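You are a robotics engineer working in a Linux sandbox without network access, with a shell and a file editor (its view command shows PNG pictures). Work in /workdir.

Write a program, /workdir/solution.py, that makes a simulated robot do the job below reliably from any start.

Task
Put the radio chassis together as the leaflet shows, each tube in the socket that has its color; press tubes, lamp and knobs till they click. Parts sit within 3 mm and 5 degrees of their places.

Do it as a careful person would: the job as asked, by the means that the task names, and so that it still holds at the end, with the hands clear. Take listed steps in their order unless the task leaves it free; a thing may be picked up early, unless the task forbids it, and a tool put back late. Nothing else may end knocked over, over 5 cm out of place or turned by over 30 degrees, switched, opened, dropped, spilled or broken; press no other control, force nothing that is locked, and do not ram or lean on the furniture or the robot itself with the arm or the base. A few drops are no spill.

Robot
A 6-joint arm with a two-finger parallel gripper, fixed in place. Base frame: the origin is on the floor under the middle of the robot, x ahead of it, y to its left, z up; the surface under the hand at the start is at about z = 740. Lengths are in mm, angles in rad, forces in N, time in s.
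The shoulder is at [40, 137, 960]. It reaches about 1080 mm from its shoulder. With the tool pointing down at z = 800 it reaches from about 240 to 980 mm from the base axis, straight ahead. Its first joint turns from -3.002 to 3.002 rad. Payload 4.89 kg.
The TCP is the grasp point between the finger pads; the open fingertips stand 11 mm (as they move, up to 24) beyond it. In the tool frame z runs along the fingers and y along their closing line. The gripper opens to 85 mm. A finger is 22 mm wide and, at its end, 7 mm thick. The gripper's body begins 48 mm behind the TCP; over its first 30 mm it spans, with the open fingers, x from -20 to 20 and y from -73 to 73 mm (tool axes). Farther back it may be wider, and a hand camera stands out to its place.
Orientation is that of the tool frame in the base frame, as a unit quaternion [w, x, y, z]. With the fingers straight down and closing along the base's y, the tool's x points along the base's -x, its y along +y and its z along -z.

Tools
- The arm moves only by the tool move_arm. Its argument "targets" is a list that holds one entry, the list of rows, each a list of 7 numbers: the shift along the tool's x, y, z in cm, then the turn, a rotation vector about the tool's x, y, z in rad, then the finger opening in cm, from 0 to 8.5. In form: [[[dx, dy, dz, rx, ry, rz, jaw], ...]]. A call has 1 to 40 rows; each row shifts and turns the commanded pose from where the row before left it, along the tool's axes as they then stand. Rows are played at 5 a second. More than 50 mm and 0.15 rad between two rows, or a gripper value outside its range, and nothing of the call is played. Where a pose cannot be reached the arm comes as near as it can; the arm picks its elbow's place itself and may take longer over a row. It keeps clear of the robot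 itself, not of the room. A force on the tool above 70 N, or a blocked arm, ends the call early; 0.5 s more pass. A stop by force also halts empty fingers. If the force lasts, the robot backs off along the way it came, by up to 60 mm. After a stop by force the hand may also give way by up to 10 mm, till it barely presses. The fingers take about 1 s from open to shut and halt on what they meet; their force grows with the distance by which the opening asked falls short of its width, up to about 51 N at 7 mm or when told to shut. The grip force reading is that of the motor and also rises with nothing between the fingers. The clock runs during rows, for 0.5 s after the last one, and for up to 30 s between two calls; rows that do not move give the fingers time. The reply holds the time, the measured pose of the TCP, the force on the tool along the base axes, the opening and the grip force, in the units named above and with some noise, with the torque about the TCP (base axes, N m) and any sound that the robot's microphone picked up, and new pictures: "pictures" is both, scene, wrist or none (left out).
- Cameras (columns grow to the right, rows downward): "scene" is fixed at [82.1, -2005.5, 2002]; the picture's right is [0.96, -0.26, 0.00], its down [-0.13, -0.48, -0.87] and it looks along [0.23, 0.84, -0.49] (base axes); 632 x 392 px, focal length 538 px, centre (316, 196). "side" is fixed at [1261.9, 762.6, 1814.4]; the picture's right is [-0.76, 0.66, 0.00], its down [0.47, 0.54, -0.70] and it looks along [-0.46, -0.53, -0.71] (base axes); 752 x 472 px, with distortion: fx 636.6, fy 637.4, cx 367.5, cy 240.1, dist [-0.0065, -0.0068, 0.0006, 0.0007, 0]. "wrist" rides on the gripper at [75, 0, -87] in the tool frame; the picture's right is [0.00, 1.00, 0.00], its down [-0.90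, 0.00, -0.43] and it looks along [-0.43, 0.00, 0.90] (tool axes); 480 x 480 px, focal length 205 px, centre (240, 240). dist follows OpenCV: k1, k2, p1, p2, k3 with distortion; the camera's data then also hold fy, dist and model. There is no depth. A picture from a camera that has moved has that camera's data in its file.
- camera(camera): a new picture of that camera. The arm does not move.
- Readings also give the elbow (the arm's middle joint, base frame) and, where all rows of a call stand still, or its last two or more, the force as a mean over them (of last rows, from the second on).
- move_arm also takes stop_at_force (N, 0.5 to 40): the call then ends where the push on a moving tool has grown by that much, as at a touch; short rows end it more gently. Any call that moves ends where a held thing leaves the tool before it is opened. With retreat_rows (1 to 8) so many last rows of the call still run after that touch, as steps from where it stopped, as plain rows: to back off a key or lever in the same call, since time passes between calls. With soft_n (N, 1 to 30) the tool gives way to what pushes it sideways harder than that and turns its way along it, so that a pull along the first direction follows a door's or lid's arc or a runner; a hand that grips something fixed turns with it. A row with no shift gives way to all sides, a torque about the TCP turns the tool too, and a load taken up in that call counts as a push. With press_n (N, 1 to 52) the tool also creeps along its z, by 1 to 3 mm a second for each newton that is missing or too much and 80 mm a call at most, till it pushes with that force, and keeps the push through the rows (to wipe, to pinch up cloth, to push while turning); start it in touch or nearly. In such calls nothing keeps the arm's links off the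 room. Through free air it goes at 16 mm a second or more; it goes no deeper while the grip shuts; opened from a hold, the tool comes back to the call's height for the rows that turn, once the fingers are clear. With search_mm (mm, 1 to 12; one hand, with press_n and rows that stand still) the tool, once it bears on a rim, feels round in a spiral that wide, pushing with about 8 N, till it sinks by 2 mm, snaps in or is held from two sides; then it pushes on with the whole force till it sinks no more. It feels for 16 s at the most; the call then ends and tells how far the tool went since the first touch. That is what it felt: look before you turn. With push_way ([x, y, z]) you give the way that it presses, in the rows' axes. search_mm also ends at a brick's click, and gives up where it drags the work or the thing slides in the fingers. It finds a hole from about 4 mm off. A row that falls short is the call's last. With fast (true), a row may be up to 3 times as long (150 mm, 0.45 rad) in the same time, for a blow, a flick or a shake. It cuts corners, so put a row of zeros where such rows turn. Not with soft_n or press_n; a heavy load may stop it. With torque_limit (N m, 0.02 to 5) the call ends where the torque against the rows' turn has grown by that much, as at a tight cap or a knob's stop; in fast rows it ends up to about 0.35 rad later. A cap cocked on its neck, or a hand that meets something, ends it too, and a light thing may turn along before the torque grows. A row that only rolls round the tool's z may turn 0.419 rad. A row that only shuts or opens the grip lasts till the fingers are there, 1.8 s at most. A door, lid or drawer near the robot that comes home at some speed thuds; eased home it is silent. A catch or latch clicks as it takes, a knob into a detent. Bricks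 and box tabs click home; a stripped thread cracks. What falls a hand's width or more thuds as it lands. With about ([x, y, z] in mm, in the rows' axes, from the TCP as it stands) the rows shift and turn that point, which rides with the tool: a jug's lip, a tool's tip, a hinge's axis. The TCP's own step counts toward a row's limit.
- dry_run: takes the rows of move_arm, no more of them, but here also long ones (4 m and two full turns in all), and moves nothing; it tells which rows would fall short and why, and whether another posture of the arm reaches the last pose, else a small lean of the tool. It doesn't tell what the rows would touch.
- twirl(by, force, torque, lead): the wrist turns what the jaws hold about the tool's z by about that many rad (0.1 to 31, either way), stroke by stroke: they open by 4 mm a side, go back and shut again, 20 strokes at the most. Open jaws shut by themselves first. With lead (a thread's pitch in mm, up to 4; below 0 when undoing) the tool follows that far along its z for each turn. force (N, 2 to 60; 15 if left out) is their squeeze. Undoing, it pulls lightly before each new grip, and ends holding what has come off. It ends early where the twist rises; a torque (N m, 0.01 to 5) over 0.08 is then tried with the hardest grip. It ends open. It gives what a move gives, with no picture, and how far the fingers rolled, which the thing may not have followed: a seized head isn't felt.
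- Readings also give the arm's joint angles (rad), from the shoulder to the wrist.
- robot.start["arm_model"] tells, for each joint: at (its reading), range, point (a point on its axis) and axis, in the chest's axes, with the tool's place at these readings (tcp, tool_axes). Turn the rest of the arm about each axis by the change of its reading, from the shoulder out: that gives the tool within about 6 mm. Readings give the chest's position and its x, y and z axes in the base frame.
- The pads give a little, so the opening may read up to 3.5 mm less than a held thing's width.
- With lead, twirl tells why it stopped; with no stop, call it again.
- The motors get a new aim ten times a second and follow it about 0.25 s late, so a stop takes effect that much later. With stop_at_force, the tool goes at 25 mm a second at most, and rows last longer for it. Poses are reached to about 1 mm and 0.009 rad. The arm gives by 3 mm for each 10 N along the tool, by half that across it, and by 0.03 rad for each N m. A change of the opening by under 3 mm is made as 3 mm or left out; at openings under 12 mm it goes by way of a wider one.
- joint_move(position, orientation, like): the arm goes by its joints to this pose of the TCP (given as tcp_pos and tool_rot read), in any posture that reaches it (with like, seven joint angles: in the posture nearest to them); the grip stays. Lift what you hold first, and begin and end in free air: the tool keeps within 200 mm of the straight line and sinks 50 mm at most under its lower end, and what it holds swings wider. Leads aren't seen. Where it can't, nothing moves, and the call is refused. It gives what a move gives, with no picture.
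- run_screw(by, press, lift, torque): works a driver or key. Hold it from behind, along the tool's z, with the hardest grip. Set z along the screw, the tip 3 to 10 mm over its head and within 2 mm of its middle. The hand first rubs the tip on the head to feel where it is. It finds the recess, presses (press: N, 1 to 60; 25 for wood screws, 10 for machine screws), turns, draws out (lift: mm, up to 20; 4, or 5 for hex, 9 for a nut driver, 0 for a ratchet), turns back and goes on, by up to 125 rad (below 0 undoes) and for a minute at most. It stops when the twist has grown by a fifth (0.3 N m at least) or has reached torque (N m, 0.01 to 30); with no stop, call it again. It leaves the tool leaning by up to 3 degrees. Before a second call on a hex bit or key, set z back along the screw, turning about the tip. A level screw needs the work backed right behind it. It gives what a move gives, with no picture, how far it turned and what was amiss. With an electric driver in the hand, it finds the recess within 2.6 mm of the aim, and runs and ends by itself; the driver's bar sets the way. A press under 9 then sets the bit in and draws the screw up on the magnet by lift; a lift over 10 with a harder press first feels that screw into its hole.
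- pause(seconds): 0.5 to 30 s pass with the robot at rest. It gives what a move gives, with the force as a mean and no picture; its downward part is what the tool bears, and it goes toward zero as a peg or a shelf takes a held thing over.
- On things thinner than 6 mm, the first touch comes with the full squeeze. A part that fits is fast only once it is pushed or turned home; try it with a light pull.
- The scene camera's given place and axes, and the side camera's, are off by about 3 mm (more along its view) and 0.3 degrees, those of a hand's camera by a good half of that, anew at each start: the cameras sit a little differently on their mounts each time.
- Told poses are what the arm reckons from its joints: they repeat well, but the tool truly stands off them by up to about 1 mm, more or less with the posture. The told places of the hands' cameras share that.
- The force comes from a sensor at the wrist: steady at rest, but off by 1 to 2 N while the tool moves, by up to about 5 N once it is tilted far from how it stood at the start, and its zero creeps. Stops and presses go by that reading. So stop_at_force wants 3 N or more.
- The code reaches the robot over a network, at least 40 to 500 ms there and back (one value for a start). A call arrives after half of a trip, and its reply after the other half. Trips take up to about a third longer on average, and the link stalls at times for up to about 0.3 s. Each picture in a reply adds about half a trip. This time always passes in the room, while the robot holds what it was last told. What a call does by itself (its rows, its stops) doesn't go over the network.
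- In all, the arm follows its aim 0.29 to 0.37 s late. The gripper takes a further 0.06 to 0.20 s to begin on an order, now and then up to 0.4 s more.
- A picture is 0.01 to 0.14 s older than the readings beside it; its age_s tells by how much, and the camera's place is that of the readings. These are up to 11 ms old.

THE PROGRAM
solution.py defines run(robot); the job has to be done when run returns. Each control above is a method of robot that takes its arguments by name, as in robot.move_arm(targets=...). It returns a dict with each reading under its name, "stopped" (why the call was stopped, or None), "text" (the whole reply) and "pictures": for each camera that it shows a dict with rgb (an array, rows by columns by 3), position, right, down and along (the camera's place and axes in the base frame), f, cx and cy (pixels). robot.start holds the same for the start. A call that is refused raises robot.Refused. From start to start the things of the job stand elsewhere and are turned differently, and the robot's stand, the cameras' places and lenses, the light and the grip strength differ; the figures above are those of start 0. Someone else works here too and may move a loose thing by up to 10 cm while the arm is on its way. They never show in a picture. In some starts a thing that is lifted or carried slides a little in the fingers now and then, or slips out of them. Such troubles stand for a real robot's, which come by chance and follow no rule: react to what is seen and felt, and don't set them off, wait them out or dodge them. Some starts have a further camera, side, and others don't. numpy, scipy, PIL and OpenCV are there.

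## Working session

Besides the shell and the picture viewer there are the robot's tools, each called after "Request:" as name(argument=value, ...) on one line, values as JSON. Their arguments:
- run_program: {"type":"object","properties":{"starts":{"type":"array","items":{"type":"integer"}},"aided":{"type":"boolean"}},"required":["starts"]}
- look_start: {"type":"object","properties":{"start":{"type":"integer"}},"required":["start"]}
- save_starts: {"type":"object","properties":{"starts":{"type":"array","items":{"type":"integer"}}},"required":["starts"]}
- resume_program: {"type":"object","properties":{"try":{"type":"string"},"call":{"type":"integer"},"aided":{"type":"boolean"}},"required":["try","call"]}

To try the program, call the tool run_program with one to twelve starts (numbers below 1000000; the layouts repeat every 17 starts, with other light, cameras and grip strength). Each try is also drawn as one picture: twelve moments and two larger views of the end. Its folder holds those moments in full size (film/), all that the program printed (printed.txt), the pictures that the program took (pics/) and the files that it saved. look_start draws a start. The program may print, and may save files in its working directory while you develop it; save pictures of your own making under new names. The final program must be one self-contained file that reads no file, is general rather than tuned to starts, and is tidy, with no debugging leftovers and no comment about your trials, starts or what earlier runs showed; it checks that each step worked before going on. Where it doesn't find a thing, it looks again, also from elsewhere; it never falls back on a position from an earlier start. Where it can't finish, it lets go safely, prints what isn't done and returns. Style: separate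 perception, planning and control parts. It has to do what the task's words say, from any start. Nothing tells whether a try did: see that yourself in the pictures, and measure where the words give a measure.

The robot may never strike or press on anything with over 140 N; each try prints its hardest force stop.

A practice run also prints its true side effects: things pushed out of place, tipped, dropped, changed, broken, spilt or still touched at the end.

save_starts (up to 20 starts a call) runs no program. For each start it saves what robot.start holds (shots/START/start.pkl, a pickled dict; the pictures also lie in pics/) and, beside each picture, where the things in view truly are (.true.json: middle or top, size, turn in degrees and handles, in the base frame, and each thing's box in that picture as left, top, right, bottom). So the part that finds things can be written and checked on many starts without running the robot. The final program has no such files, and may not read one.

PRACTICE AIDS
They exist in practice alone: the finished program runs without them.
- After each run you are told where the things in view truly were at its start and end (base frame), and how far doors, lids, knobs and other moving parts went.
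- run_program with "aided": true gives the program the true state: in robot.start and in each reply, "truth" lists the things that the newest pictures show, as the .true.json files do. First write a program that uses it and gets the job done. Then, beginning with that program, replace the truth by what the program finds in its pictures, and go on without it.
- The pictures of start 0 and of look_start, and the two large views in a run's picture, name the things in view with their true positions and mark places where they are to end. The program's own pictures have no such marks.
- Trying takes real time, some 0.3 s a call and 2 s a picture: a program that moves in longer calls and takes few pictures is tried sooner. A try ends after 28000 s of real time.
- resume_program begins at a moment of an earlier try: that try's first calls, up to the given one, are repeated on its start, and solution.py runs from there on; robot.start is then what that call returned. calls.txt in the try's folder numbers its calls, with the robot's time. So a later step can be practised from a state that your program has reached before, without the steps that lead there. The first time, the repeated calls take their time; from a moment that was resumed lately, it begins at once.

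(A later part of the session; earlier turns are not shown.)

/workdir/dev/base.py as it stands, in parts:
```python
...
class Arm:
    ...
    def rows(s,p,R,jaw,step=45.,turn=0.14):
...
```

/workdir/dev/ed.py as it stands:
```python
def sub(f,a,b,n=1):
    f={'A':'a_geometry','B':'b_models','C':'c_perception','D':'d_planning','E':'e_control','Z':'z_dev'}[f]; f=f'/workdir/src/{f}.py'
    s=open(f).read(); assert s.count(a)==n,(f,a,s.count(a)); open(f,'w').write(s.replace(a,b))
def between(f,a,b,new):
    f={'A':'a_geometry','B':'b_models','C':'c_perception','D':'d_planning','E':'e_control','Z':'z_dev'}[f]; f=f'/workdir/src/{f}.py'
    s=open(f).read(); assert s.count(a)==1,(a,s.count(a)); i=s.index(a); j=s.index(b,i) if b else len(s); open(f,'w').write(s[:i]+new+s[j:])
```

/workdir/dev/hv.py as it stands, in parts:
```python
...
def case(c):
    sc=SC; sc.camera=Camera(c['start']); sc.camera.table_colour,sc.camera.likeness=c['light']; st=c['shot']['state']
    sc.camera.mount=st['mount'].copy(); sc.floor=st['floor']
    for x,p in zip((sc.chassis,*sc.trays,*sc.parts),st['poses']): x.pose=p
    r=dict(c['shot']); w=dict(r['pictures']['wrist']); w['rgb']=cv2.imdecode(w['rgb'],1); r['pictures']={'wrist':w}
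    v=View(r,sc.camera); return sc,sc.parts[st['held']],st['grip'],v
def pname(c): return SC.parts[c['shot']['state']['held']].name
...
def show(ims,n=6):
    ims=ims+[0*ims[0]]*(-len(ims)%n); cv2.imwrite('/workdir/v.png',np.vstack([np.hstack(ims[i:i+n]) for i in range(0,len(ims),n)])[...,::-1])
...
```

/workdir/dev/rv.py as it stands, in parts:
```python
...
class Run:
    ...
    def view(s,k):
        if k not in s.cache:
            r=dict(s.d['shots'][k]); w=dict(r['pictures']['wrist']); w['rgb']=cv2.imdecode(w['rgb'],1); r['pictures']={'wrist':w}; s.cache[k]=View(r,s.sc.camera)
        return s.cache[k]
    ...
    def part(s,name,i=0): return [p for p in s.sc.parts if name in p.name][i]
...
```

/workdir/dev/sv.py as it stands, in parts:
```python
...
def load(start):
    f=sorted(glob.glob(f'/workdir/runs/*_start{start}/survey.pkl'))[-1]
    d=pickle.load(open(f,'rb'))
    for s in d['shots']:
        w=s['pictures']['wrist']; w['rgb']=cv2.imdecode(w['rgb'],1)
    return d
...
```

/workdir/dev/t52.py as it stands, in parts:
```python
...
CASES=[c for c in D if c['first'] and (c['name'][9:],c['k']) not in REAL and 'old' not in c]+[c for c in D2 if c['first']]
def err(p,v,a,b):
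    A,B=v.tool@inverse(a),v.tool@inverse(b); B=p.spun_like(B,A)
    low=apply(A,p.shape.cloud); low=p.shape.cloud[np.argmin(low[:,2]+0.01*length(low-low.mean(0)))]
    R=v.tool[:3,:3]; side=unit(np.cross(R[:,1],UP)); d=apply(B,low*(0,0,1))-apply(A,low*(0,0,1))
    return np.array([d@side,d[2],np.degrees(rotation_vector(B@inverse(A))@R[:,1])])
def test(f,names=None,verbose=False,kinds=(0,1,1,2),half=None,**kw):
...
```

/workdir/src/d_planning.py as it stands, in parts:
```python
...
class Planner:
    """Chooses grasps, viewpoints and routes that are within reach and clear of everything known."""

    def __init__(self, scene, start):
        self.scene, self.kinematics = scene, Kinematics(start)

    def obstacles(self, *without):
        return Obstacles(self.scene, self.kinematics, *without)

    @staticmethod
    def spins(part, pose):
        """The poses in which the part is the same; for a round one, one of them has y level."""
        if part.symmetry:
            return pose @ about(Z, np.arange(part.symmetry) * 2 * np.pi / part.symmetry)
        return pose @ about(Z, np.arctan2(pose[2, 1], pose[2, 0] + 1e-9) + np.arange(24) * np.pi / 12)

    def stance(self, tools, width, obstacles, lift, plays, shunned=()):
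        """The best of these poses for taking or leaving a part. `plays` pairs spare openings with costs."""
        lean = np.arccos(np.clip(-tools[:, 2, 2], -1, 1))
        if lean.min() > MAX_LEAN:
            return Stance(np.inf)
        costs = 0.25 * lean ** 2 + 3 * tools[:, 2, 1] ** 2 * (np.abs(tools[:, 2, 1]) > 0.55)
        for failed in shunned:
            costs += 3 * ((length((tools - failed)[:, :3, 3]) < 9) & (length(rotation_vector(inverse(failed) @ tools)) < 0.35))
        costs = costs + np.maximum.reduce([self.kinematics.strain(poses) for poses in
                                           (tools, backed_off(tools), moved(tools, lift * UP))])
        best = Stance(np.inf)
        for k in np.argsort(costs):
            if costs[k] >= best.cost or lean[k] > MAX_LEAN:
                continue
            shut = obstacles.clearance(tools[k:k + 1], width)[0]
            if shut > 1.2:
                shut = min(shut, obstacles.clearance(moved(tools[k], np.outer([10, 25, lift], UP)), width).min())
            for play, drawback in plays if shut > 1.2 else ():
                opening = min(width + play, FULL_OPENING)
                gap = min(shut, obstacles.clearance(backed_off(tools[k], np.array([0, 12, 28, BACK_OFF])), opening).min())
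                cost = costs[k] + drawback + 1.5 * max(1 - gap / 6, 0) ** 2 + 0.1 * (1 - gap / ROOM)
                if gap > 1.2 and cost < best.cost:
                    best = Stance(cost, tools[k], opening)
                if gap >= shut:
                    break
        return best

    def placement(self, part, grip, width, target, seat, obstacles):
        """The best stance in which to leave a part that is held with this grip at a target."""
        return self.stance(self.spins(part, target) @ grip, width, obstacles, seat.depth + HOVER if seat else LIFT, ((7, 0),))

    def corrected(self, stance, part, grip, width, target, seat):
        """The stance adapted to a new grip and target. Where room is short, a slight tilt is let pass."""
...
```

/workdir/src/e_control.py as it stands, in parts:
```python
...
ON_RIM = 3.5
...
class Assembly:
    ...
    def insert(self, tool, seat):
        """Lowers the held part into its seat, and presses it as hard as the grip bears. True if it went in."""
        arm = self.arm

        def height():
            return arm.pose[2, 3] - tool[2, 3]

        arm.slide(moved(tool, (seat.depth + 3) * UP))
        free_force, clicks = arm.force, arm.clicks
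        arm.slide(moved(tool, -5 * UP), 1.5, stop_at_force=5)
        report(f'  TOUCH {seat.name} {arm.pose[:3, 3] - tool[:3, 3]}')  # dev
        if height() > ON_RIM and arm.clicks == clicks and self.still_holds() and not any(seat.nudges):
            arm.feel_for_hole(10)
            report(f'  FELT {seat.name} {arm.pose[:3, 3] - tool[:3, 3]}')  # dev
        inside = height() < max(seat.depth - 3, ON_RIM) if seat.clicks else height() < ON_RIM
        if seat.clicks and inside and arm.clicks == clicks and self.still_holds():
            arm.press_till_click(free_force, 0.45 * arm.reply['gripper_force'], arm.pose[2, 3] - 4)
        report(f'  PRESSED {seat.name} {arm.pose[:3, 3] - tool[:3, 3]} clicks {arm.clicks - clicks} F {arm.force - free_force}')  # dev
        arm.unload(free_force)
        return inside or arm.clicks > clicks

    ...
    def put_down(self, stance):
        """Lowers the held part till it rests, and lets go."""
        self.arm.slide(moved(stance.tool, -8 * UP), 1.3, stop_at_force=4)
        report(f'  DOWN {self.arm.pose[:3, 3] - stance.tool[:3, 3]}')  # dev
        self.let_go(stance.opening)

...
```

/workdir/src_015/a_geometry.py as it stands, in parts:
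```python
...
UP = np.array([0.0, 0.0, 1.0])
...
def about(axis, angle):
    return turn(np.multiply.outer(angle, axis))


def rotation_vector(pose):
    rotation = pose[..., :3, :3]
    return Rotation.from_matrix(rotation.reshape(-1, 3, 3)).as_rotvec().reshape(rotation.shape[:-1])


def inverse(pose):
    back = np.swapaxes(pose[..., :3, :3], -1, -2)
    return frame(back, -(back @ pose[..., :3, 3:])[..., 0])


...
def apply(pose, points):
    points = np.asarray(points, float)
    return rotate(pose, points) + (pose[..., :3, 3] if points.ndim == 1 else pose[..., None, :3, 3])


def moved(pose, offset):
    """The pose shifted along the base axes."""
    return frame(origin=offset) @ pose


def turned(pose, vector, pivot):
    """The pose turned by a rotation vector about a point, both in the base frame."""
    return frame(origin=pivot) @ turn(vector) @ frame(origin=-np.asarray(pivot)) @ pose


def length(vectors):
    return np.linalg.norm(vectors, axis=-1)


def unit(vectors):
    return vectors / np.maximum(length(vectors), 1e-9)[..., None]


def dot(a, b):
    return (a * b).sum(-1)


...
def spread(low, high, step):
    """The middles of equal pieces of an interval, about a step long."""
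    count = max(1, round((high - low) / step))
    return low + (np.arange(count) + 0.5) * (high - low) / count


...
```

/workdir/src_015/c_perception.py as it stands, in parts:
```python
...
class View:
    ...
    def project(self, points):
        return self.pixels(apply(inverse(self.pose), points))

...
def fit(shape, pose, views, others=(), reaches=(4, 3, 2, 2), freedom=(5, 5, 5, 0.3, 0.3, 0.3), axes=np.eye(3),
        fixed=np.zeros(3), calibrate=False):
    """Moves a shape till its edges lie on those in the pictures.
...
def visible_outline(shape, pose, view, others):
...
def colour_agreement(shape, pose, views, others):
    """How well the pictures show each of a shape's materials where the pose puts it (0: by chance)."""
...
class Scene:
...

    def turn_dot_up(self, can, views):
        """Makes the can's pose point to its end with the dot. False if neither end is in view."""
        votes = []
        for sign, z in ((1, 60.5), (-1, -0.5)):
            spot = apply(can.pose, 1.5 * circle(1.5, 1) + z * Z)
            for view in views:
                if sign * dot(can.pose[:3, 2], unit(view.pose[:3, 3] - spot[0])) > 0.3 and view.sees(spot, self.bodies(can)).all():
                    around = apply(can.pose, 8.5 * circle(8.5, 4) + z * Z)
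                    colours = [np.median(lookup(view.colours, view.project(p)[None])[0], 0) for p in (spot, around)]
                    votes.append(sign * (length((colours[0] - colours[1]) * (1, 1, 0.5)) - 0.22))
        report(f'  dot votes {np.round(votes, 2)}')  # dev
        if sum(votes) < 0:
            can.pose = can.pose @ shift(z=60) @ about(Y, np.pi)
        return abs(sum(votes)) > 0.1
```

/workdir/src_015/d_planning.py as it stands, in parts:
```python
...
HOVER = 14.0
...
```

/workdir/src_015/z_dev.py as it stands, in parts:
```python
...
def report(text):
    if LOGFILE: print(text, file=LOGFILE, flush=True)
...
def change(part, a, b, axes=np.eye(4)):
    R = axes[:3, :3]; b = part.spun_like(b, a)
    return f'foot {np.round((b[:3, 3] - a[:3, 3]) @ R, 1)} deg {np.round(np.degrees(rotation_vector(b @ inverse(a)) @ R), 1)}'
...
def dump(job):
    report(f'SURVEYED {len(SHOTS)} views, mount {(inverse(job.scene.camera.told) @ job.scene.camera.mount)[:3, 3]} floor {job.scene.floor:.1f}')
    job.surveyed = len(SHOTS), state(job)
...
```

View /workdir/v.png

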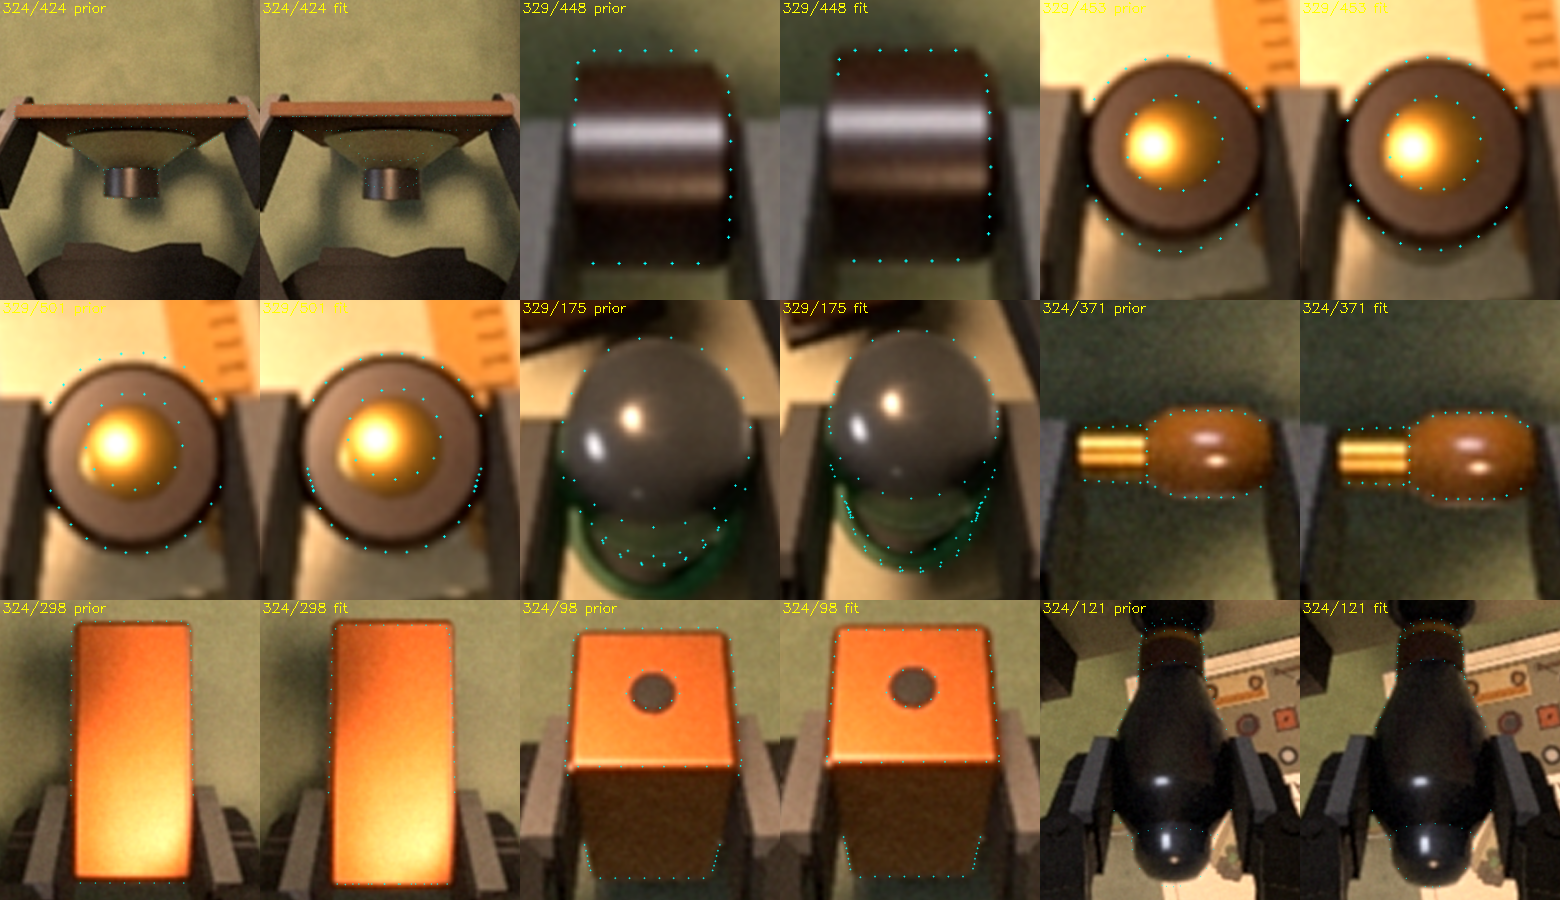

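```bash
cd /workdir/dev && cat > t54.py <<'E'
"""caches candidate fits: t54.py half"""
from t52 import *
CACHE=[]
def doubled(shape,pose,view):
    P,Tn=visible_outline(shape,pose,view,[]); 
    if len(P)<2: return 0
    u=view.project(apply(pose,P)); t=unit(view.project(apply(pose,P+0.1*Tn))-u); d=u[None]-u[:,None]
    near=(np.abs(dot(d,t[:,None,::-1]*(-1,1)))<1.5)&(np.abs(dot(d,t[:,None]))<5)&(np.abs(t@t.T)>0.9)&(length(P[None]-P[:,None])>8)
    return near.any(1).mean()/2
def f(part,grip,view,pick):
    shape, pose, tool = part.shape, view.tool @ inverse(grip), view.tool
    cloud, pads, closing = apply(pose, shape.cloud), apply(tool, (0, 0, 10)), tool[:3, 1]
    size = length(cloud - pads).max()
    ms=[fit(shape, pose, [view], [], (3, 2, 2), (0.5, 0.4, 0.5, 0.006, 0.015, 0.006), tool[:3, :3], closing),
        fit(shape, pose, [view], [], (4, 3, 2, 2), (1, 0.4, 1, 0.006, 0.025, 0.006), tool[:3, :3], closing)]
    slants = spread(*sorted(np.arctan2(-at[2, 0], -at[2, 2]) for at in (pick, tool)), 0.5)
    starts=[(0,0,0)]*2
    for slant, slide, swing in product(slants, np.arange(0, min(17, 0.5 * size), 3), np.arange(-5, 6) * min(0.1, 3.5 / size)):
        axes = (tool @ about(Y, slant))[:3, :3]
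        start = moved(turned(pose, swing * closing, pads), slide * axes[:, 2])
        ms.append(fit(shape, start, [view], [], (4, 3, 2), (1, 0.4, 1.5, 0.006, 0.025, 0.006), axes, closing)); starts.append((slant,slide,swing))
    top=max(m.support for m in ms); rows=[]
    for i,(m,s) in enumerate(zip(ms,starts)):
        if i<2 or m.support>top-0.3:
            d=apply(m.pose@inverse(pose),pads)-pads; c2=apply(m.pose,shape.cloud)
            rows.append(dict(grip=inverse(m.pose)@tool,support=m.support,count=m.count,colour=colour_agreement(shape,m.pose,[view],[]),twice=doubled(shape,m.pose,view),start=s,
                slide=d,swing=rotation_vector(m.pose@inverse(pose))@closing,shift=length(c2-cloud).mean(),px=length(view.project(c2)-view.project(cloud)).mean()))
    CACHE.append(rows); return grip
h=int(sys.argv[1]); test(f,half=h); pickle.dump(CACHE,open(f'cand{h}.pkl','wb'))
E
export OMP_NUM_THREADS=1 OPENBLAS_NUM_THREADS=1; (python t54.py 0 > o0.txt 2>&1 &  python t54.py 1 > o1.txt 2>&1; wait); tail -n 3 o0.txt o1.txt
```

```text
==> o0.txt <==
speaker    |  0/  6 sd [0.4 0.4 0. ] | 12/ 12 sd [nan nan nan] |  5/  6 sd [2.4 0.6 2.9]
tube       |  0/ 32 sd [0.4 0.5 0. ] | 61/ 64 sd [1.5 2.8 0. ] | 21/ 32 sd [1.5 1.  2.1]
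total {0: (0, 97), 1: (185, 194), 2: (65, 97)}

==> o1.txt <==
speaker    |  0/  9 sd [0.4 0.3 0. ] | 17/ 18 sd [0.  3.1 0. ] |  4/  9 sd [0.9 0.6 2.6]
tube       |  0/ 30 sd [0.4 0.5 0. ] | 58/ 60 sd [0.8 3.2 0. ] | 20/ 30 sd [1.4 0.4 2. ]
total {0: (0, 96), 1: (182, 192), 2: (63, 96)}
```

```bash
cd /workdir/dev && cat > t55.py <<'E'
"""tunes the selection on cached candidates"""
from t52 import *
import t52,os
if not os.path.exists('sel.pkl'):
    out=[]
    for h in (0,1):
        C=iter(pickle.load(open(f'cand{h}.pkl','rb')))
        for n,c in enumerate(CASES):
            if n%2!=h: continue
            sc,p,g,v=case(c); T=v.tool@inverse(g); ref=g; nm=pname(c)
            if c.get('truth'):
                d=np.array(c['truth']['centre'])-apply(T,p.shape.middle); d-=v.tool[:3,1]*(d@v.tool[:3,1]); ref=inverse(moved(T,0.7*d))@v.tool
            for kind in (0,1,1,2):
                rows=next(C); A={k:np.array([r[k] for r in rows]) for k in rows[0] if k!='grip'}; A['err']=np.array([err(p,v,ref,r['grip']) for r in rows])
                out.append(((c['name'][9:],c['k'],nm),kind,A))
    pickle.dump(out,open('sel.pkl','wb'))
S=pickle.load(open('sel.pkl','rb'))
def run(base=1,margin=0.05,hs=0.003,hw=0.0,col=0.2,tw=0,px=0,verbose=()):
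    bad={0:0,1:0,2:0}; lat={0:0,1:0,2:0}
    for key,kind,A in S:
        cnt=A['count']*(1-tw*A['twice']); w=(A['support']-0.25)*np.minimum(cnt/max(cnt[base],1),1.2)+col*A['colour']
        v=w-margin-hs*length(A['slide'])-hw*np.abs(A['swing'])-px*length(A['slide'])/np.maximum(A['px'],1); v[1-base]=-9; v[base]=w[base]; v[A['support']<A['support'][base]-0.1]=-9
        e=A['err'][np.argmax(v)]; b=(abs(e)>(3,3.3,5)).any(); bad[kind]+=b; lat[kind]+=abs(e[0])>3.5
        if b and kind in verbose: print(key,kind,e.round(1),'steady',A['support'][base].round(2),'gain',(w[np.argmax(v)]-w[base]).round(2))
    return [int(x) for x in bad.values()],[int(x) for x in lat.values()]
if __name__=='__main__':
    for base in (0,1):
        for kw in [{},dict(tw=1),dict(tw=1,margin=.1),dict(tw=1,margin=.1,hw=.5),dict(tw=1,margin=.1,hw=1),dict(tw=1,margin=.1,hw=1.5),dict(tw=0,margin=.1,hw=1),dict(tw=1,margin=.15,hw=1),dict(tw=1,margin=.05,hw=1,hs=.01),dict(tw=1,margin=.05,hw=1,hs=.02),dict(tw=1,margin=.05,hw=1,px=.03),dict(tw=1,margin=.05,hw=1,px=.06),dict(tw=1,margin=.1,hw=1,col=.1),dict(tw=1,margin=.1,hw=1,col=.3)]:
            print(base,kw,run(base,**kw))
E
python t55.py
```

```text
0 {} ([20, 61, 22], [14, 34, 9])
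0 {'tw': 1} ([17, 66, 19], [10, 35, 8])
0 {'tw': 1, 'margin': 0.1} ([17, 66, 21], [10, 35, 9])
0 {'tw': 1, 'margin': 0.1, 'hw': 0.5} ([8, 48, 23], [4, 21, 10])
0 {'tw': 1, 'margin': 0.1, 'hw': 1} ([7, 39, 36], [2, 18, 15])
0 {'tw': 1, 'margin': 0.1, 'hw': 1.5} ([6, 36, 57], [2, 14, 33])
0 {'tw': 0, 'margin': 0.1, 'hw': 1} ([9, 39, 34], [4, 19, 14])
0 {'tw': 1, 'margin': 0.15, 'hw': 1} ([7, 40, 41], [2, 18, 20])
0 {'tw': 1, 'margin': 0.05, 'hw': 1, 'hs': 0.01} ([6, 39, 29], [2, 16, 13])
0 {'tw': 1, 'margin': 0.05, 'hw': 1, 'hs': 0.02} ([6, 45, 28], [3, 19, 13])
0 {'tw': 1, 'margin': 0.05, 'hw': 1, 'px': 0.03} ([7, 44, 28], [3, 18, 12])
0 {'tw': 1, 'margin': 0.05, 'hw': 1, 'px': 0.06} ([7, 45, 27], [3, 18, 12])
0 {'tw': 1, 'margin': 0.1, 'hw': 1, 'col': 0.1} ([8, 38, 38], [2, 18, 18])
0 {'tw': 1, 'margin': 0.1, 'hw': 1, 'col': 0.3} ([6, 40, 36], [2, 18, 15])
1 {} ([15, 60, 22], [9, 34, 9])
1 {'tw': 1} ([16, 65, 19], [9, 35, 8])
1 {'tw': 1, 'margin': 0.1} ([12, 67, 23], [5, 35, 9])
1 {'tw': 1, 'margin': 0.1, 'hw': 0.5} ([7, 48, 31], [3, 21, 15])
1 {'tw': 1, 'margin': 0.1, 'hw': 1} ([6, 40, 43], [1, 18, 21])
1 {'tw': 1, 'margin': 0.1, 'hw': 1.5} ([4, 38, 65], [1, 15, 40])
1 {'tw': 0, 'margin': 0.1, 'hw': 1} ([7, 40, 43], [2, 20, 22])
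1 {'tw': 1, 'margin': 0.15, 'hw': 1} ([4, 45, 55], [1, 17, 31])
1 {'tw': 1, 'margin': 0.05, 'hw': 1, 'hs': 0.01} ([5, 39, 36], [1, 17, 18])
1 {'tw': 1, 'margin': 0.05, 'hw': 1, 'hs': 0.02} ([5, 49, 34], [2, 19, 17])
1 {'tw': 1, 'margin': 0.05, 'hw': 1, 'px': 0.03} ([6, 46, 36], [2, 21, 18])
1 {'tw': 1, 'margin': 0.05, 'hw': 1, 'px': 0.06} ([5, 51, 35], [2, 21, 17])
1 {'tw': 1, 'margin': 0.1, 'hw': 1, 'col': 0.1} ([7, 40, 48], [1, 18, 26])
1 {'tw': 1, 'margin': 0.1, 'hw': 1, 'col': 0.3} ([5, 41, 43], [1, 19, 21])
```

```bash
cd /workdir/dev && python - <<'E'
from t55 import *
for kw in [dict(tw=0,hw=1,hs=.01),dict(tw=1,hw=1,hs=.01),dict(tw=0,hw=1.2,hs=.012,margin=.06)]:
    print(kw,run(1,verbose=(0,),**kw))
print(run(1,tw=0,hw=1,hs=.01,verbose=(1,)))
print(run(1,tw=0,hw=.4,hs=.005),run(1,tw=1,hw=.4,hs=.005))
E
```

```text
('329', 453, 'small knob') 0 [-2.  -8.8 -0. ] steady 0.6 gain 0.14
('329', 482, 'small knob') 0 [ 2.7 -4.4 -0. ] steady 0.48 gain 0.44
('324', 121, 'black tube') 0 [ 4.1  0.4 -3.3] steady 0.24 gain 0.43
('329', 448, 'small knob') 0 [ 3.1 -3.2  0. ] steady 0.48 gain 0.33
('329', 487, 'small knob') 0 [ 1.9 -1.1 -5.7] steady 0.29 gain 0.31
{'tw': 0, 'hw': 1, 'hs': 0.01} ([5, 38, 35], [1, 17, 17])
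('329', 453, 'small knob') 0 [-2.  -8.8 -0. ] steady 0.6 gain 0.16
('329', 482, 'small knob') 0 [ 2.7 -4.4 -0. ] steady 0.48 gain 0.44
('324', 121, 'black tube') 0 [ 4.1  0.4 -3.3] steady 0.24 gain 0.43
('329', 448, 'small knob') 0 [ 3.1 -3.2  0. ] steady 0.48 gain 0.33
('329', 487, 'small knob') 0 [ 1.9 -1.1 -5.7] steady 0.29 gain 0.31
{'tw': 1, 'hw': 1, 'hs': 0.01} ([5, 39, 36], [1, 17, 18])
('329', 482, 'small knob') 0 [ 2.7 -4.4 -0. ] steady 0.48 gain 0.44
('324', 121, 'black tube') 0 [ 3.8 -0.3 -0. ] steady 0.24 gain 0.4
('329', 487, 'small knob') 0 [ 1.9 -1.1 -5.7] steady 0.29 gain 0.31
{'tw': 0, 'hw': 1.2, 'hs': 0.012, 'margin': 0.06} ([3, 38, 40], [1, 13, 21])
('102', 84, 'red tube') 1 [-1.1  3.5  0.6] steady 0.54 gain 0.0
('205', 156, 'large knob') 1 [3.1 7.3 5.6] steady 0.45 gain 0.32
('205', 156, 'large knob') 1 [2.9 6.8 5.6] steady 0.47 gain 0.3
('324', 75, 'coil can') 1 [-5.8 -6.8  4.7] steady 0.3 gain 0.52
('324', 75, 'coil can') 1 [-5.9 -6.9  4.8] steady 0.41 gain 0.55
('324', 135, 'white tube') 1 [0.4 5.7 0.1] steady 0.52 gain 0.0
('324', 424, 'speaker') 1 [-17.7   0.6  12.4] steady 0.22 gain 0.72
('329', 41, 'capacitor') 1 [-3.7  0.5  4.2] steady 0.25 gain 0.41
('329', 85, 'coil can') 1 [ 5.4  0.1 -4.7] steady 0.61 gain 0.3
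('329', 85, 'coil can') 1 [ 5.2 -5.9 -5. ] steady 0.06 gain 1.24
('329', 175, 'green tube') 1 [ 4.5  1.7 -0.2] steady 0.31 gain 0.0
('329', 175, 'green tube') 1 [ 1.6 12.8 -0.4] steady 0.27 gain 0.0
('329', 250, 'gold tube') 1 [ 4.  -1.6 -3.5] steady 0.55 gain 0.17
('329', 453, 'small knob') 1 [-1.9 -4.6  5.7] steady 0.53 gain 0.31
('329', 453, 'small knob') 1 [ 0.7 -1.6 -5.7] steady 0.27 gain 0.26
('329', 482, 'small knob') 1 [ 2.  -3.5  0. ] steady 0.08 gain 0.94
('329', 501, 'small knob') 1 [-0.9 -2.1  5.7] steady 0.34 gain 0.52
('333', 344, 'lamp') 1 [ 1.2 -3.6 -0.1] steady 0.19 gain 0.47
('102', 80, 'red tube') 1 [3.1 3.6 0.2] steady 0.37 gain 0.32
('212', 96, 'green tube') 1 [0.1 9.9 0.1] steady 0.5 gain 0.0
('212', 96, 'green tube') 1 [ 4.1  7.5 -0.1] steady 0.48 gain 0.0
('213', 73, 'red tube') 1 [2.7 5.3 0. ] steady 0.44 gain 0.29
('324', 121, 'black tube') 1 [ 4.6  0.3 -3.5] steady 0.13 gain 0.62
('324', 121, 'black tube') 1 [ 4.   0.5 -3.5] steady 0.25 gain 0.32
('324', 139, 'white tube') 1 [-2.8  5.1 -3.8] steady 0.26 gain 0.5
('324', 298, 'coil can') 1 [ -0.   -1.2 -10.5] steady 0.48 gain 0.58
('324', 328, 'shield') 1 [-0.2 12.8 -0.2] steady 0.15 gain 0.0
('324', 384, 'lamp') 1 [1.8 5.4 0. ] steady 0.53 gain 0.1
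('329', 65, 'coil can') 1 [-6.1 -5.8  4.6] steady 0.38 gain 0.62
('329', 194, 'coil can') 1 [ 4.4  1.2 -3.9] steady 0.23 gain 0.53
('329', 237, 'red tube') 1 [ 3.1  4.7 -0.3] steady 0.28 gain 0.38
('329', 256, 'green tube') 1 [ 4.   6.2 -0.2] steady 0.34 gain 0.13
('329', 412, 'speaker') 1 [ 5.2 -1.5  1.3] steady 0.17 gain 0.66
('329', 421, 'lamp') 1 [ 2.5 -3.4 -0. ] steady 0.14 gain 0.53
('329', 487, 'small knob') 1 [ 1.2 -2.5 -5.7] steady 0.07 gain 0.58
('337', 82, 'coil can') 1 [ 4.  -0.2 -3.6] steady 0.35 gain 0.29
('337', 203, 'gold tube') 1 [-4.1  3.3  4.9] steady 0.4 gain 0.39
('337', 343, 'large knob') 1 [1.7 3.3 0.5] steady 0.38 gain 0.22
([5, 38, 35], [1, 17, 17])
([12, 50, 22], [7, 23, 10]) ([8, 51, 23], [4, 23, 11])
```

```bash
cd /workdir && for d in runs/01[2-5]_*; do grep -B1 -A2 "press_n" $d/log.txt | grep -v "^--" | sed 's/.*push_way//; s/; the commanded.*//; s/  */ /g; s/the tool went since the first touch://' | cut -c1-150 | paste - - - - | sed "s/^/${d:5:3}-${d: -3} /; s/PRESSED.*//; s/#[0-9]* t.*//" | cut -c1-250; done
```

```text
012-205  TOUCH coil can [-1.21 0.18 3.6 ]	  [-0.5, 0.4, 0.0]	 FELT coil can [-1.71 0.48 3.6 ]	 
012-205  TOUCH coil can [ 1.7 0.74 12.66]	  [-3.1, -1.8, -9.1] stopped in row 3: it sank and bears again, or is held from two sides	 FELT coil can [-1.3 -1.06 3.46]	 
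012-205  TOUCH black tube [0.28 0.48 5.8 ]	  [-2.4, -0.6, 0.3] stopped in row 3: it sank and bears again, or is held from two sides	 FELT black tube [-2.12 -0.62 1.6 ]	 
012-205  TOUCH green tube [0.2 0.47 8.02]	  [-0.8, 0.1, -6.1] heard: snap stopped in row 3: it sank and bears again, or is held from two sides	 FELT green tube [-1. 0.77 1.62]	 
012-205  TOUCH small knob [-0.59 -0.06 9.53]	  [-0.9, 0.2, -7.3] stopped in row 3: it sank and bears again, or is held from two sides	 FELT small knob [-1.59 0.34 2.23]	 
012-205  TOUCH large knob [ 0.2 -0.21 10.14]	  [-0.8, 0.8, -7.9] stopped in row 3: it sank and bears again, or is held from two sides	 FELT large knob [-0.7 1.09 1.64]	 
012-205  TOUCH small knob [-0.16 0.37 10.25]	  [-0.5, 0.2, -7.4] stopped in row 3: it sank and bears again, or is held from two sides	 FELT small knob [-0.66 0.97 2.25]	 
012-205  TOUCH large knob [0.29 0.26 8.99]	  [-4.1, -0.9, -10.1] stopped in row 3: it sank and bears again, or is held from two sides	 FELT large knob [-3.91 -0.74 -1.01]	 
012-205  TOUCH large knob [-1.28 0.11 8.48]	  [-1.6, -0.7, -7.2] stopped in row 3: it sank and bears again, or is held from two sides	 FELT large knob [-2.48 -0.49 1.58]	 
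012-205  TOUCH large knob [0.41 0.11 8.53]	  [-5.8, -0.8, -10.0] stopped in row 3: it sank and bears again, or is held from two sides	 FELT large knob [-5.59 -0.69 -1.47]	 
012-205  TOUCH large knob [0.1 0.28 9. ]	  [-4.4, 2.2, -10.3] stopped in row 3: it sank and bears again, or is held from two sides	 FELT large knob [-4.4 2.38 -1.3 ]	 
012-205  TOUCH large knob [-0.06 -0.2 9.01]	  [-5.2, 1.4, -10.5] stopped in row 3: it sank and bears again, or is held from two sides	 FELT large knob [-5.36 1.1 -1.59]	 
013-207  TOUCH capacitor [0.19 0.05 8.46]	  [-2.1, -1.0, 0.2] stopped in row 3: it sank and bears again, or is held from two sides	 FELT capacitor [-1.91 -1.05 -0.84]	 
013-207  TOUCH black tube [-0.77 0.16 6.07]	  [2.0, 0.6, -4.4] stopped in row 3: it sank and bears again, or is held from two sides	 FELT black tube [1.33 0.76 1.47]	 
013-207  TOUCH lamp [-0.25 0.37 6.28]	  [1.5, -0.3, -6.1] stopped in row 3: it sank and bears again, or is held from two sides	 FELT lamp [ 0.95 -0.13 0.08]	 
013-207  TOUCH speaker [-0.4 -0.27 28.33]	  [1.8, 4.1, -4.8]	 FELT speaker [ 1.4 4.23 23.53]	 
013-207  TOUCH speaker [ 0.66 -0.49 26.68]	  [0.0, 3.2, -3.0]	 FELT speaker [ 0.76 2.91 23.48]	 
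013-207  TOUCH speaker [ 0.41 0.37 27.37]	  [0.6, -5.0, -2.7]	 FELT speaker [ 0.81 -4.53 24.47]	 
013-209  TOUCH green tube [ 0.24 -0.97 4.54]	  [-0.3, 4.9, -1.0]	 FELT green tube [-0.46 4.13 -0.06]	 
013-212  TOUCH capacitor [-0.42 0.09 9.11]	  [-1.1, 1.2, -0.4]	 FELT capacitor [-1.42 1.39 -0.39]	 
013-212  TOUCH coil can [-0.88 -0.35 4.82]	  [-1.3, 0.6, -0.2]	 FELT coil can [-2.28 0.35 4.52]	 
013-212  TOUCH coil can [ 0.37 -0.92 13.41]	  [-2.6, 1.2, -9.1] stopped in row 3: it sank and bears again, or is held from two sides	 FELT coil can [-1.53 -0.02 4.41]	 
013-212  TOUCH coil can [-0.71 0.42 4.43]	  [-3.5, -1.7, -0.2] stopped in row 3: it sank and bears again, or is held from two sides	 FELT coil can [-4.01 -1.28 4.43]	 
013-212  TOUCH white tube [-0.11 0.75 4.81]	  [-2.6, -0.9, -0.9]	 FELT white tube [-3.01 -0.35 -0.09]	 
013-213  TOUCH black tube [-0.17 0.48 4.77]	  [-2.5, -1.3, 0.7] stopped in row 3: it sank and bears again, or is held from two sides	 FELT black tube [-2.77 -1.02 0.77]	 
013-213  TOUCH green tube [-0.66 -0.06 5.66]	  [1.0, -0.2, -1.5]	 FELT green tube [ 0.74 -0.46 -0.14]	 
013-213  TOUCH lamp [ 0.05 -0.03 8.03]	  [1.2, 0.3, -6.5] stopped in row 3: it sank and bears again, or is held from two sides	 FELT lamp [1.15 0.27 1.53]	 
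013-213  TOUCH small knob [0.08 0.1 6.33]	  [1.1, -0.3, 0.2] stopped in row 3: it sank and bears again, or is held from two sides	 FELT small knob [ 1.48 -0.3 -0.47]	 
014-308  TOUCH black tube [-0.28 0.57 4.44]	  [-2.5, -0.4, 0.5] stopped in row 3: it sank and bears again, or is held from two sides	 FELT black tube [-2.68 -0.23 -0.06]	 
014-308  TOUCH white tube [0.42 1.47 3.72]	  [-0.2, 0.9, -4.7] stopped in row 3: it sank and bears again, or is held from two sides	 FELT white tube [-0.38 2.27 -1.28]	 
014-308  TOUCH small knob [ 0.68 -0.17 5.33]	  [0.2, -0.2, -6.6] stopped in row 3: it sank and bears again, or is held from two sides	 FELT small knob [ 0.78 -0.47 -1.57]	 
014-309  TOUCH green tube [0.01 0.53 4.89]	  [-0.6, 1.4, 0.2] stopped in row 3: it sank and bears again, or is held from two sides	 FELT green tube [-0.29 1.63 0.89]	 
014-309  TOUCH shield [1.6 0.11 7.19]	  [0.2, -0.3, -10.8] stopped in row 3: it sank and bears again, or is held from two sides	 FELT shield [ 2.3 -0.09 -3.71]	 
015-324  TOUCH lamp [0.66 0.14 5.89]	  [-0.8, 0.3, -1.7]	 FELT lamp [-0.74 0.14 -0.61]	 
015-329  TOUCH capacitor [-0.2 -0.24 7.74]	  [-2.3, -1.2, 0.2] stopped in row 3: it sank and bears again, or is held from two sides	 FELT capacitor [-2.8 -1.34 -1.66]	 
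015-329  TOUCH green tube [0.58 0.03 3.86]	  [2.9, -7.2, 1.3]	 FELT green tube [ 3.48 -7.07 4.96]	 
015-329  TOUCH green tube [0.01 0.06 6.6 ]	  [-0.3, 0.0, -0.8] heard: snap stopped in row 3: it sank and bears again, or is held from two sides	 FELT green tube [-0.39 0.26 0.8 ]	 
015-333  TOUCH green tube [0.31 0.86 5.23]	  [-1.6, -1.0, 0.5] stopped in row 3: it sank and bears again, or is held from two sides	 FELT green tube [-1.29 -1.34 1.33]	 
015-337  TOUCH capacitor [ 0.02 -0.06 9.74]	  [-0.9, -0.3, -10.2] stopped in row 3: it sank and bears again, or is held from two sides	 FELT capacitor [-0.68 -0.26 -0.46]	 
015-337  TOUCH small knob [-0.26 0.85 7.13]	  [-0.5, -0.9, -6.8] stopped in row 3: it sank and bears again, or is held from two sides	 FELT small knob [-0.96 -0.15 0.23]	 
```

```bash
cd /workdir/dev && python - <<'E'
from ed import *
between('C','    @staticmethod\n    def track_held','    def turn_dot_up','''    @staticmethod
    def track_held(part, grip, view, pick):
        """The tool's pose in the held part's frame as the picture shows it; None if it can't be told.

        A part that has moved in the fingers has swung about their closing line, and has slid the
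        way that was down at some time since the tool was at `pick`. One picture tells little about
        depth, so the larger such a move, the more clearly it has to show.
        """
        shape, pose, tool = part.shape, view.tool @ inverse(grip), view.tool
        pads, closing = apply(tool, (0, 0, 10)), tool[:3, 1]
        size = length(apply(pose, shape.cloud) - pads).max()
        best = steady = fit(shape, pose, [view], [], (4, 3, 2, 2), (1, 0.4, 1, 0.006, 0.025, 0.006), tool[:3, :3], closing)

        def worth(match):
            edges = (match.support - 0.25) * min(match.count / max(steady.count, 1), 1.2)
            return edges + 0.2 * colour_agreement(shape, match.pose, [view], [])

        most = worth(steady) + 0.06
        slants = spread(*sorted(np.arctan2(-at[2, 0], -at[2, 2]) for at in (pick, tool)), 0.5)
        swings = np.arange(-5, 6) * min(0.1, 3.5 / size)
        for slant, slide, swing in product(slants, np.arange(0, min(17, 0.5 * size), 3), swings):
            axes = (tool @ about(Y, slant))[:3, :3]
            start = moved(turned(pose, swing * closing, pads), slide * axes[:, 2])
            match = fit(shape, start, [view], [], (4, 3, 2), (1, 0.4, 1.5, 0.006, 0.025, 0.006), axes, closing)
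            move = match.pose @ inverse(pose)
            handicap = 0.012 * length(apply(move, pads) - pads) + 1.2 * abs(rotation_vector(move) @ closing)
            if match.support > steady.support - 0.1 and (value := worth(match) - handicap) > most:
                best, most = match, value
        report(f'  held {part.name} {best.support:.2f} n{best.count:.0f} {change(part, pose, best.pose, view.tool)}')  # dev
        return inverse(best.pose) @ tool if best.support > 0.25 else None

''')
sub('E','''        arm.slide(moved(tool, (seat.depth + 3) * UP))
        free_force, clicks = arm.force, arm.clicks
        arm.slide(moved(tool, -5 * UP), 1.5, stop_at_force=5)
''','''        arm.slide(moved(tool, (seat.depth + HOVER) * UP))
        free_force, clicks = arm.force, arm.clicks
        arm.slide(moved(tool, -10 * UP), 1.5, stop_at_force=5)
''')
sub('E','inside = height() < max(seat.depth - 3, ON_RIM) if seat.clicks else height() < ON_RIM','inside = height() < np.clip(seat.depth - 3, ON_RIM, 6.5)')
sub('E','self.arm.slide(moved(stance.tool, -8 * UP), 1.3, stop_at_force=4)','self.arm.slide(moved(stance.tool, -11 * UP), 1.3, stop_at_force=4)')
E
grep -n "view 45[3-6]$" -B2 -A9 ../runs/015_start329/log.txt | cut -c1-190 | head -64
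```

```text
1831-    #860 t3439 [ 770.9 -125.5  873.7] e[-59.1  68.6   3.1] r0.745 F[ 1.2 -0.4 -1.2] w25.2 g41.5 pictures 
1832-    #861 t3444 [ 830.1 -193.9  869.9] e[ 0.1  0.2 -0.7] r0.003 F[ 0.89 -0.88 -2.71] w25.2 g42.1 pictures 
1833:    view 453
1834-  held small knob 0.74 n21 foot [-1.8  0.   5.1] deg [0.  6.5 0. ]
1835-  chassis 0.39 n600 foot [ 0.1 -0.1 -0. ] deg [ 0. -0. -0.]
1836-    #862 t3448 [ 830.6 -191.8  877.2] e[ 0.2 -0.1 -0.1] r0.001 F[ 1.28 -0.82 -2.97] w25.2 g41.6 pictures 
1837:    view 454
1838-  held small knob 0.80 n22 foot [-4.2  0.   7.8] deg [-0.   0.2 -0. ]
1839-  chassis 0.41 n602 foot [ 0.2 -0.1 -0. ] deg [0. 0. 0.]
1840-    #863 t3451 [ 830.2 -193.   886.1] e[-0.2  0.2  0. ] r0.003 F[ 1.06 -0.57 -2.38] w25.2 g41.8 pictures 
1841:    view 455
1842-  held small knob 0.81 n21 foot [-0.  0. -0.] deg [0. 0. 0.]
1843-  chassis 0.46 n621 foot [-0.  -0.2  0. ] deg [0. 0. 0.]
1844-    #864 t3454 [ 830.6 -193.3  875.5] e[0.2 0.1 0.4] r0.005 F[ 1.22 -1.05 -2.18] w25.2 g41.8  
1845-    #865 t3457 [ 830.4 -193.   858.9] e[-0.   0.4  1.1] r0.005 F[ 1.06 -1.07 -2.16] w25.2 g41.5 stop_at_force 
1846-  TOUCH small knob [-0.01  0.36 -3.89]
1847-    #866 t3459 [ 830.5 -193.2  858.2] e[0.1 0.2 5. ] r0.008 F[-0.72  0.06  5.85] w25.2 g42.1  
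1848-    #867 t3461 [ 830.5 -193.6  857.9] e[ 0.1 -0.2  8.2] r0.009 F[-2.1   0.93 13.13] w25.2 g41.3  
1849-  PRESSED small knob [ 0.09 -0.24 -4.89] clicks 0 F [-3.32  1.98 15.31]
1850-    #868 t3462 [ 830.5 -193.6  857.9] e[ 0.1 -0.2  3.5] r0.006 F[-0.29  0.31  4.05] w25.2 g41.9  
--
1852-    #870 t3465 [ 830.6 -193.4  856.8] e[ 0.2 -0.   0.7] r0.005 F[ 0.84 -1.05 -1.79] w32.0 g0.1  
1853-    #871 t3467 [ 826.2 -221.4  892.3] e[ 0.  -0.5  0.9] r0.005 F[ 1.06 -0.78 -2.78] w32.0 g0.1 pictures 
1854:    view 456
1855-  track small knob False 0.05 n41 foot [ 0.  -0.1 -0. ] deg [0. 0. 0.]
1856-    #872 t3473 [ 832.8 -178.7  935.7] e[-0.1  0.5 -0.3] r0.011 F[ 0.81 -1.37 -1.  ] w32.0 g0.1 pictures 
1857-    view 457
1858-    #873 t3478 [ 833.1 -178.9  935.9] e[ 0.3 -0.1 -0.1] r0.007 F[ 1.57 -1.24 -1.67] w32.0 g0.0 pictures 
1859-    view 458
1860-  track small knob False 0.06 n101 foot [ 0.   0.3 -0.1] deg [0. 0. 0.]
1861-    #874 t3484 [ 833.7 -181.1  905.5] e[0.3 0.1 0.1] r0.007 F[ 0.92 -1.62 -0.8 ] w32.0 g0.1 pictures 
1862-    view 459
1863-    #875 t3489 [ 813.2 -202.3  902.4] e[-0.1 -0.4  0.2] r0.004 F[ 1.49 -1.25 -1.17] w32.0 g0.1 pictures 
```

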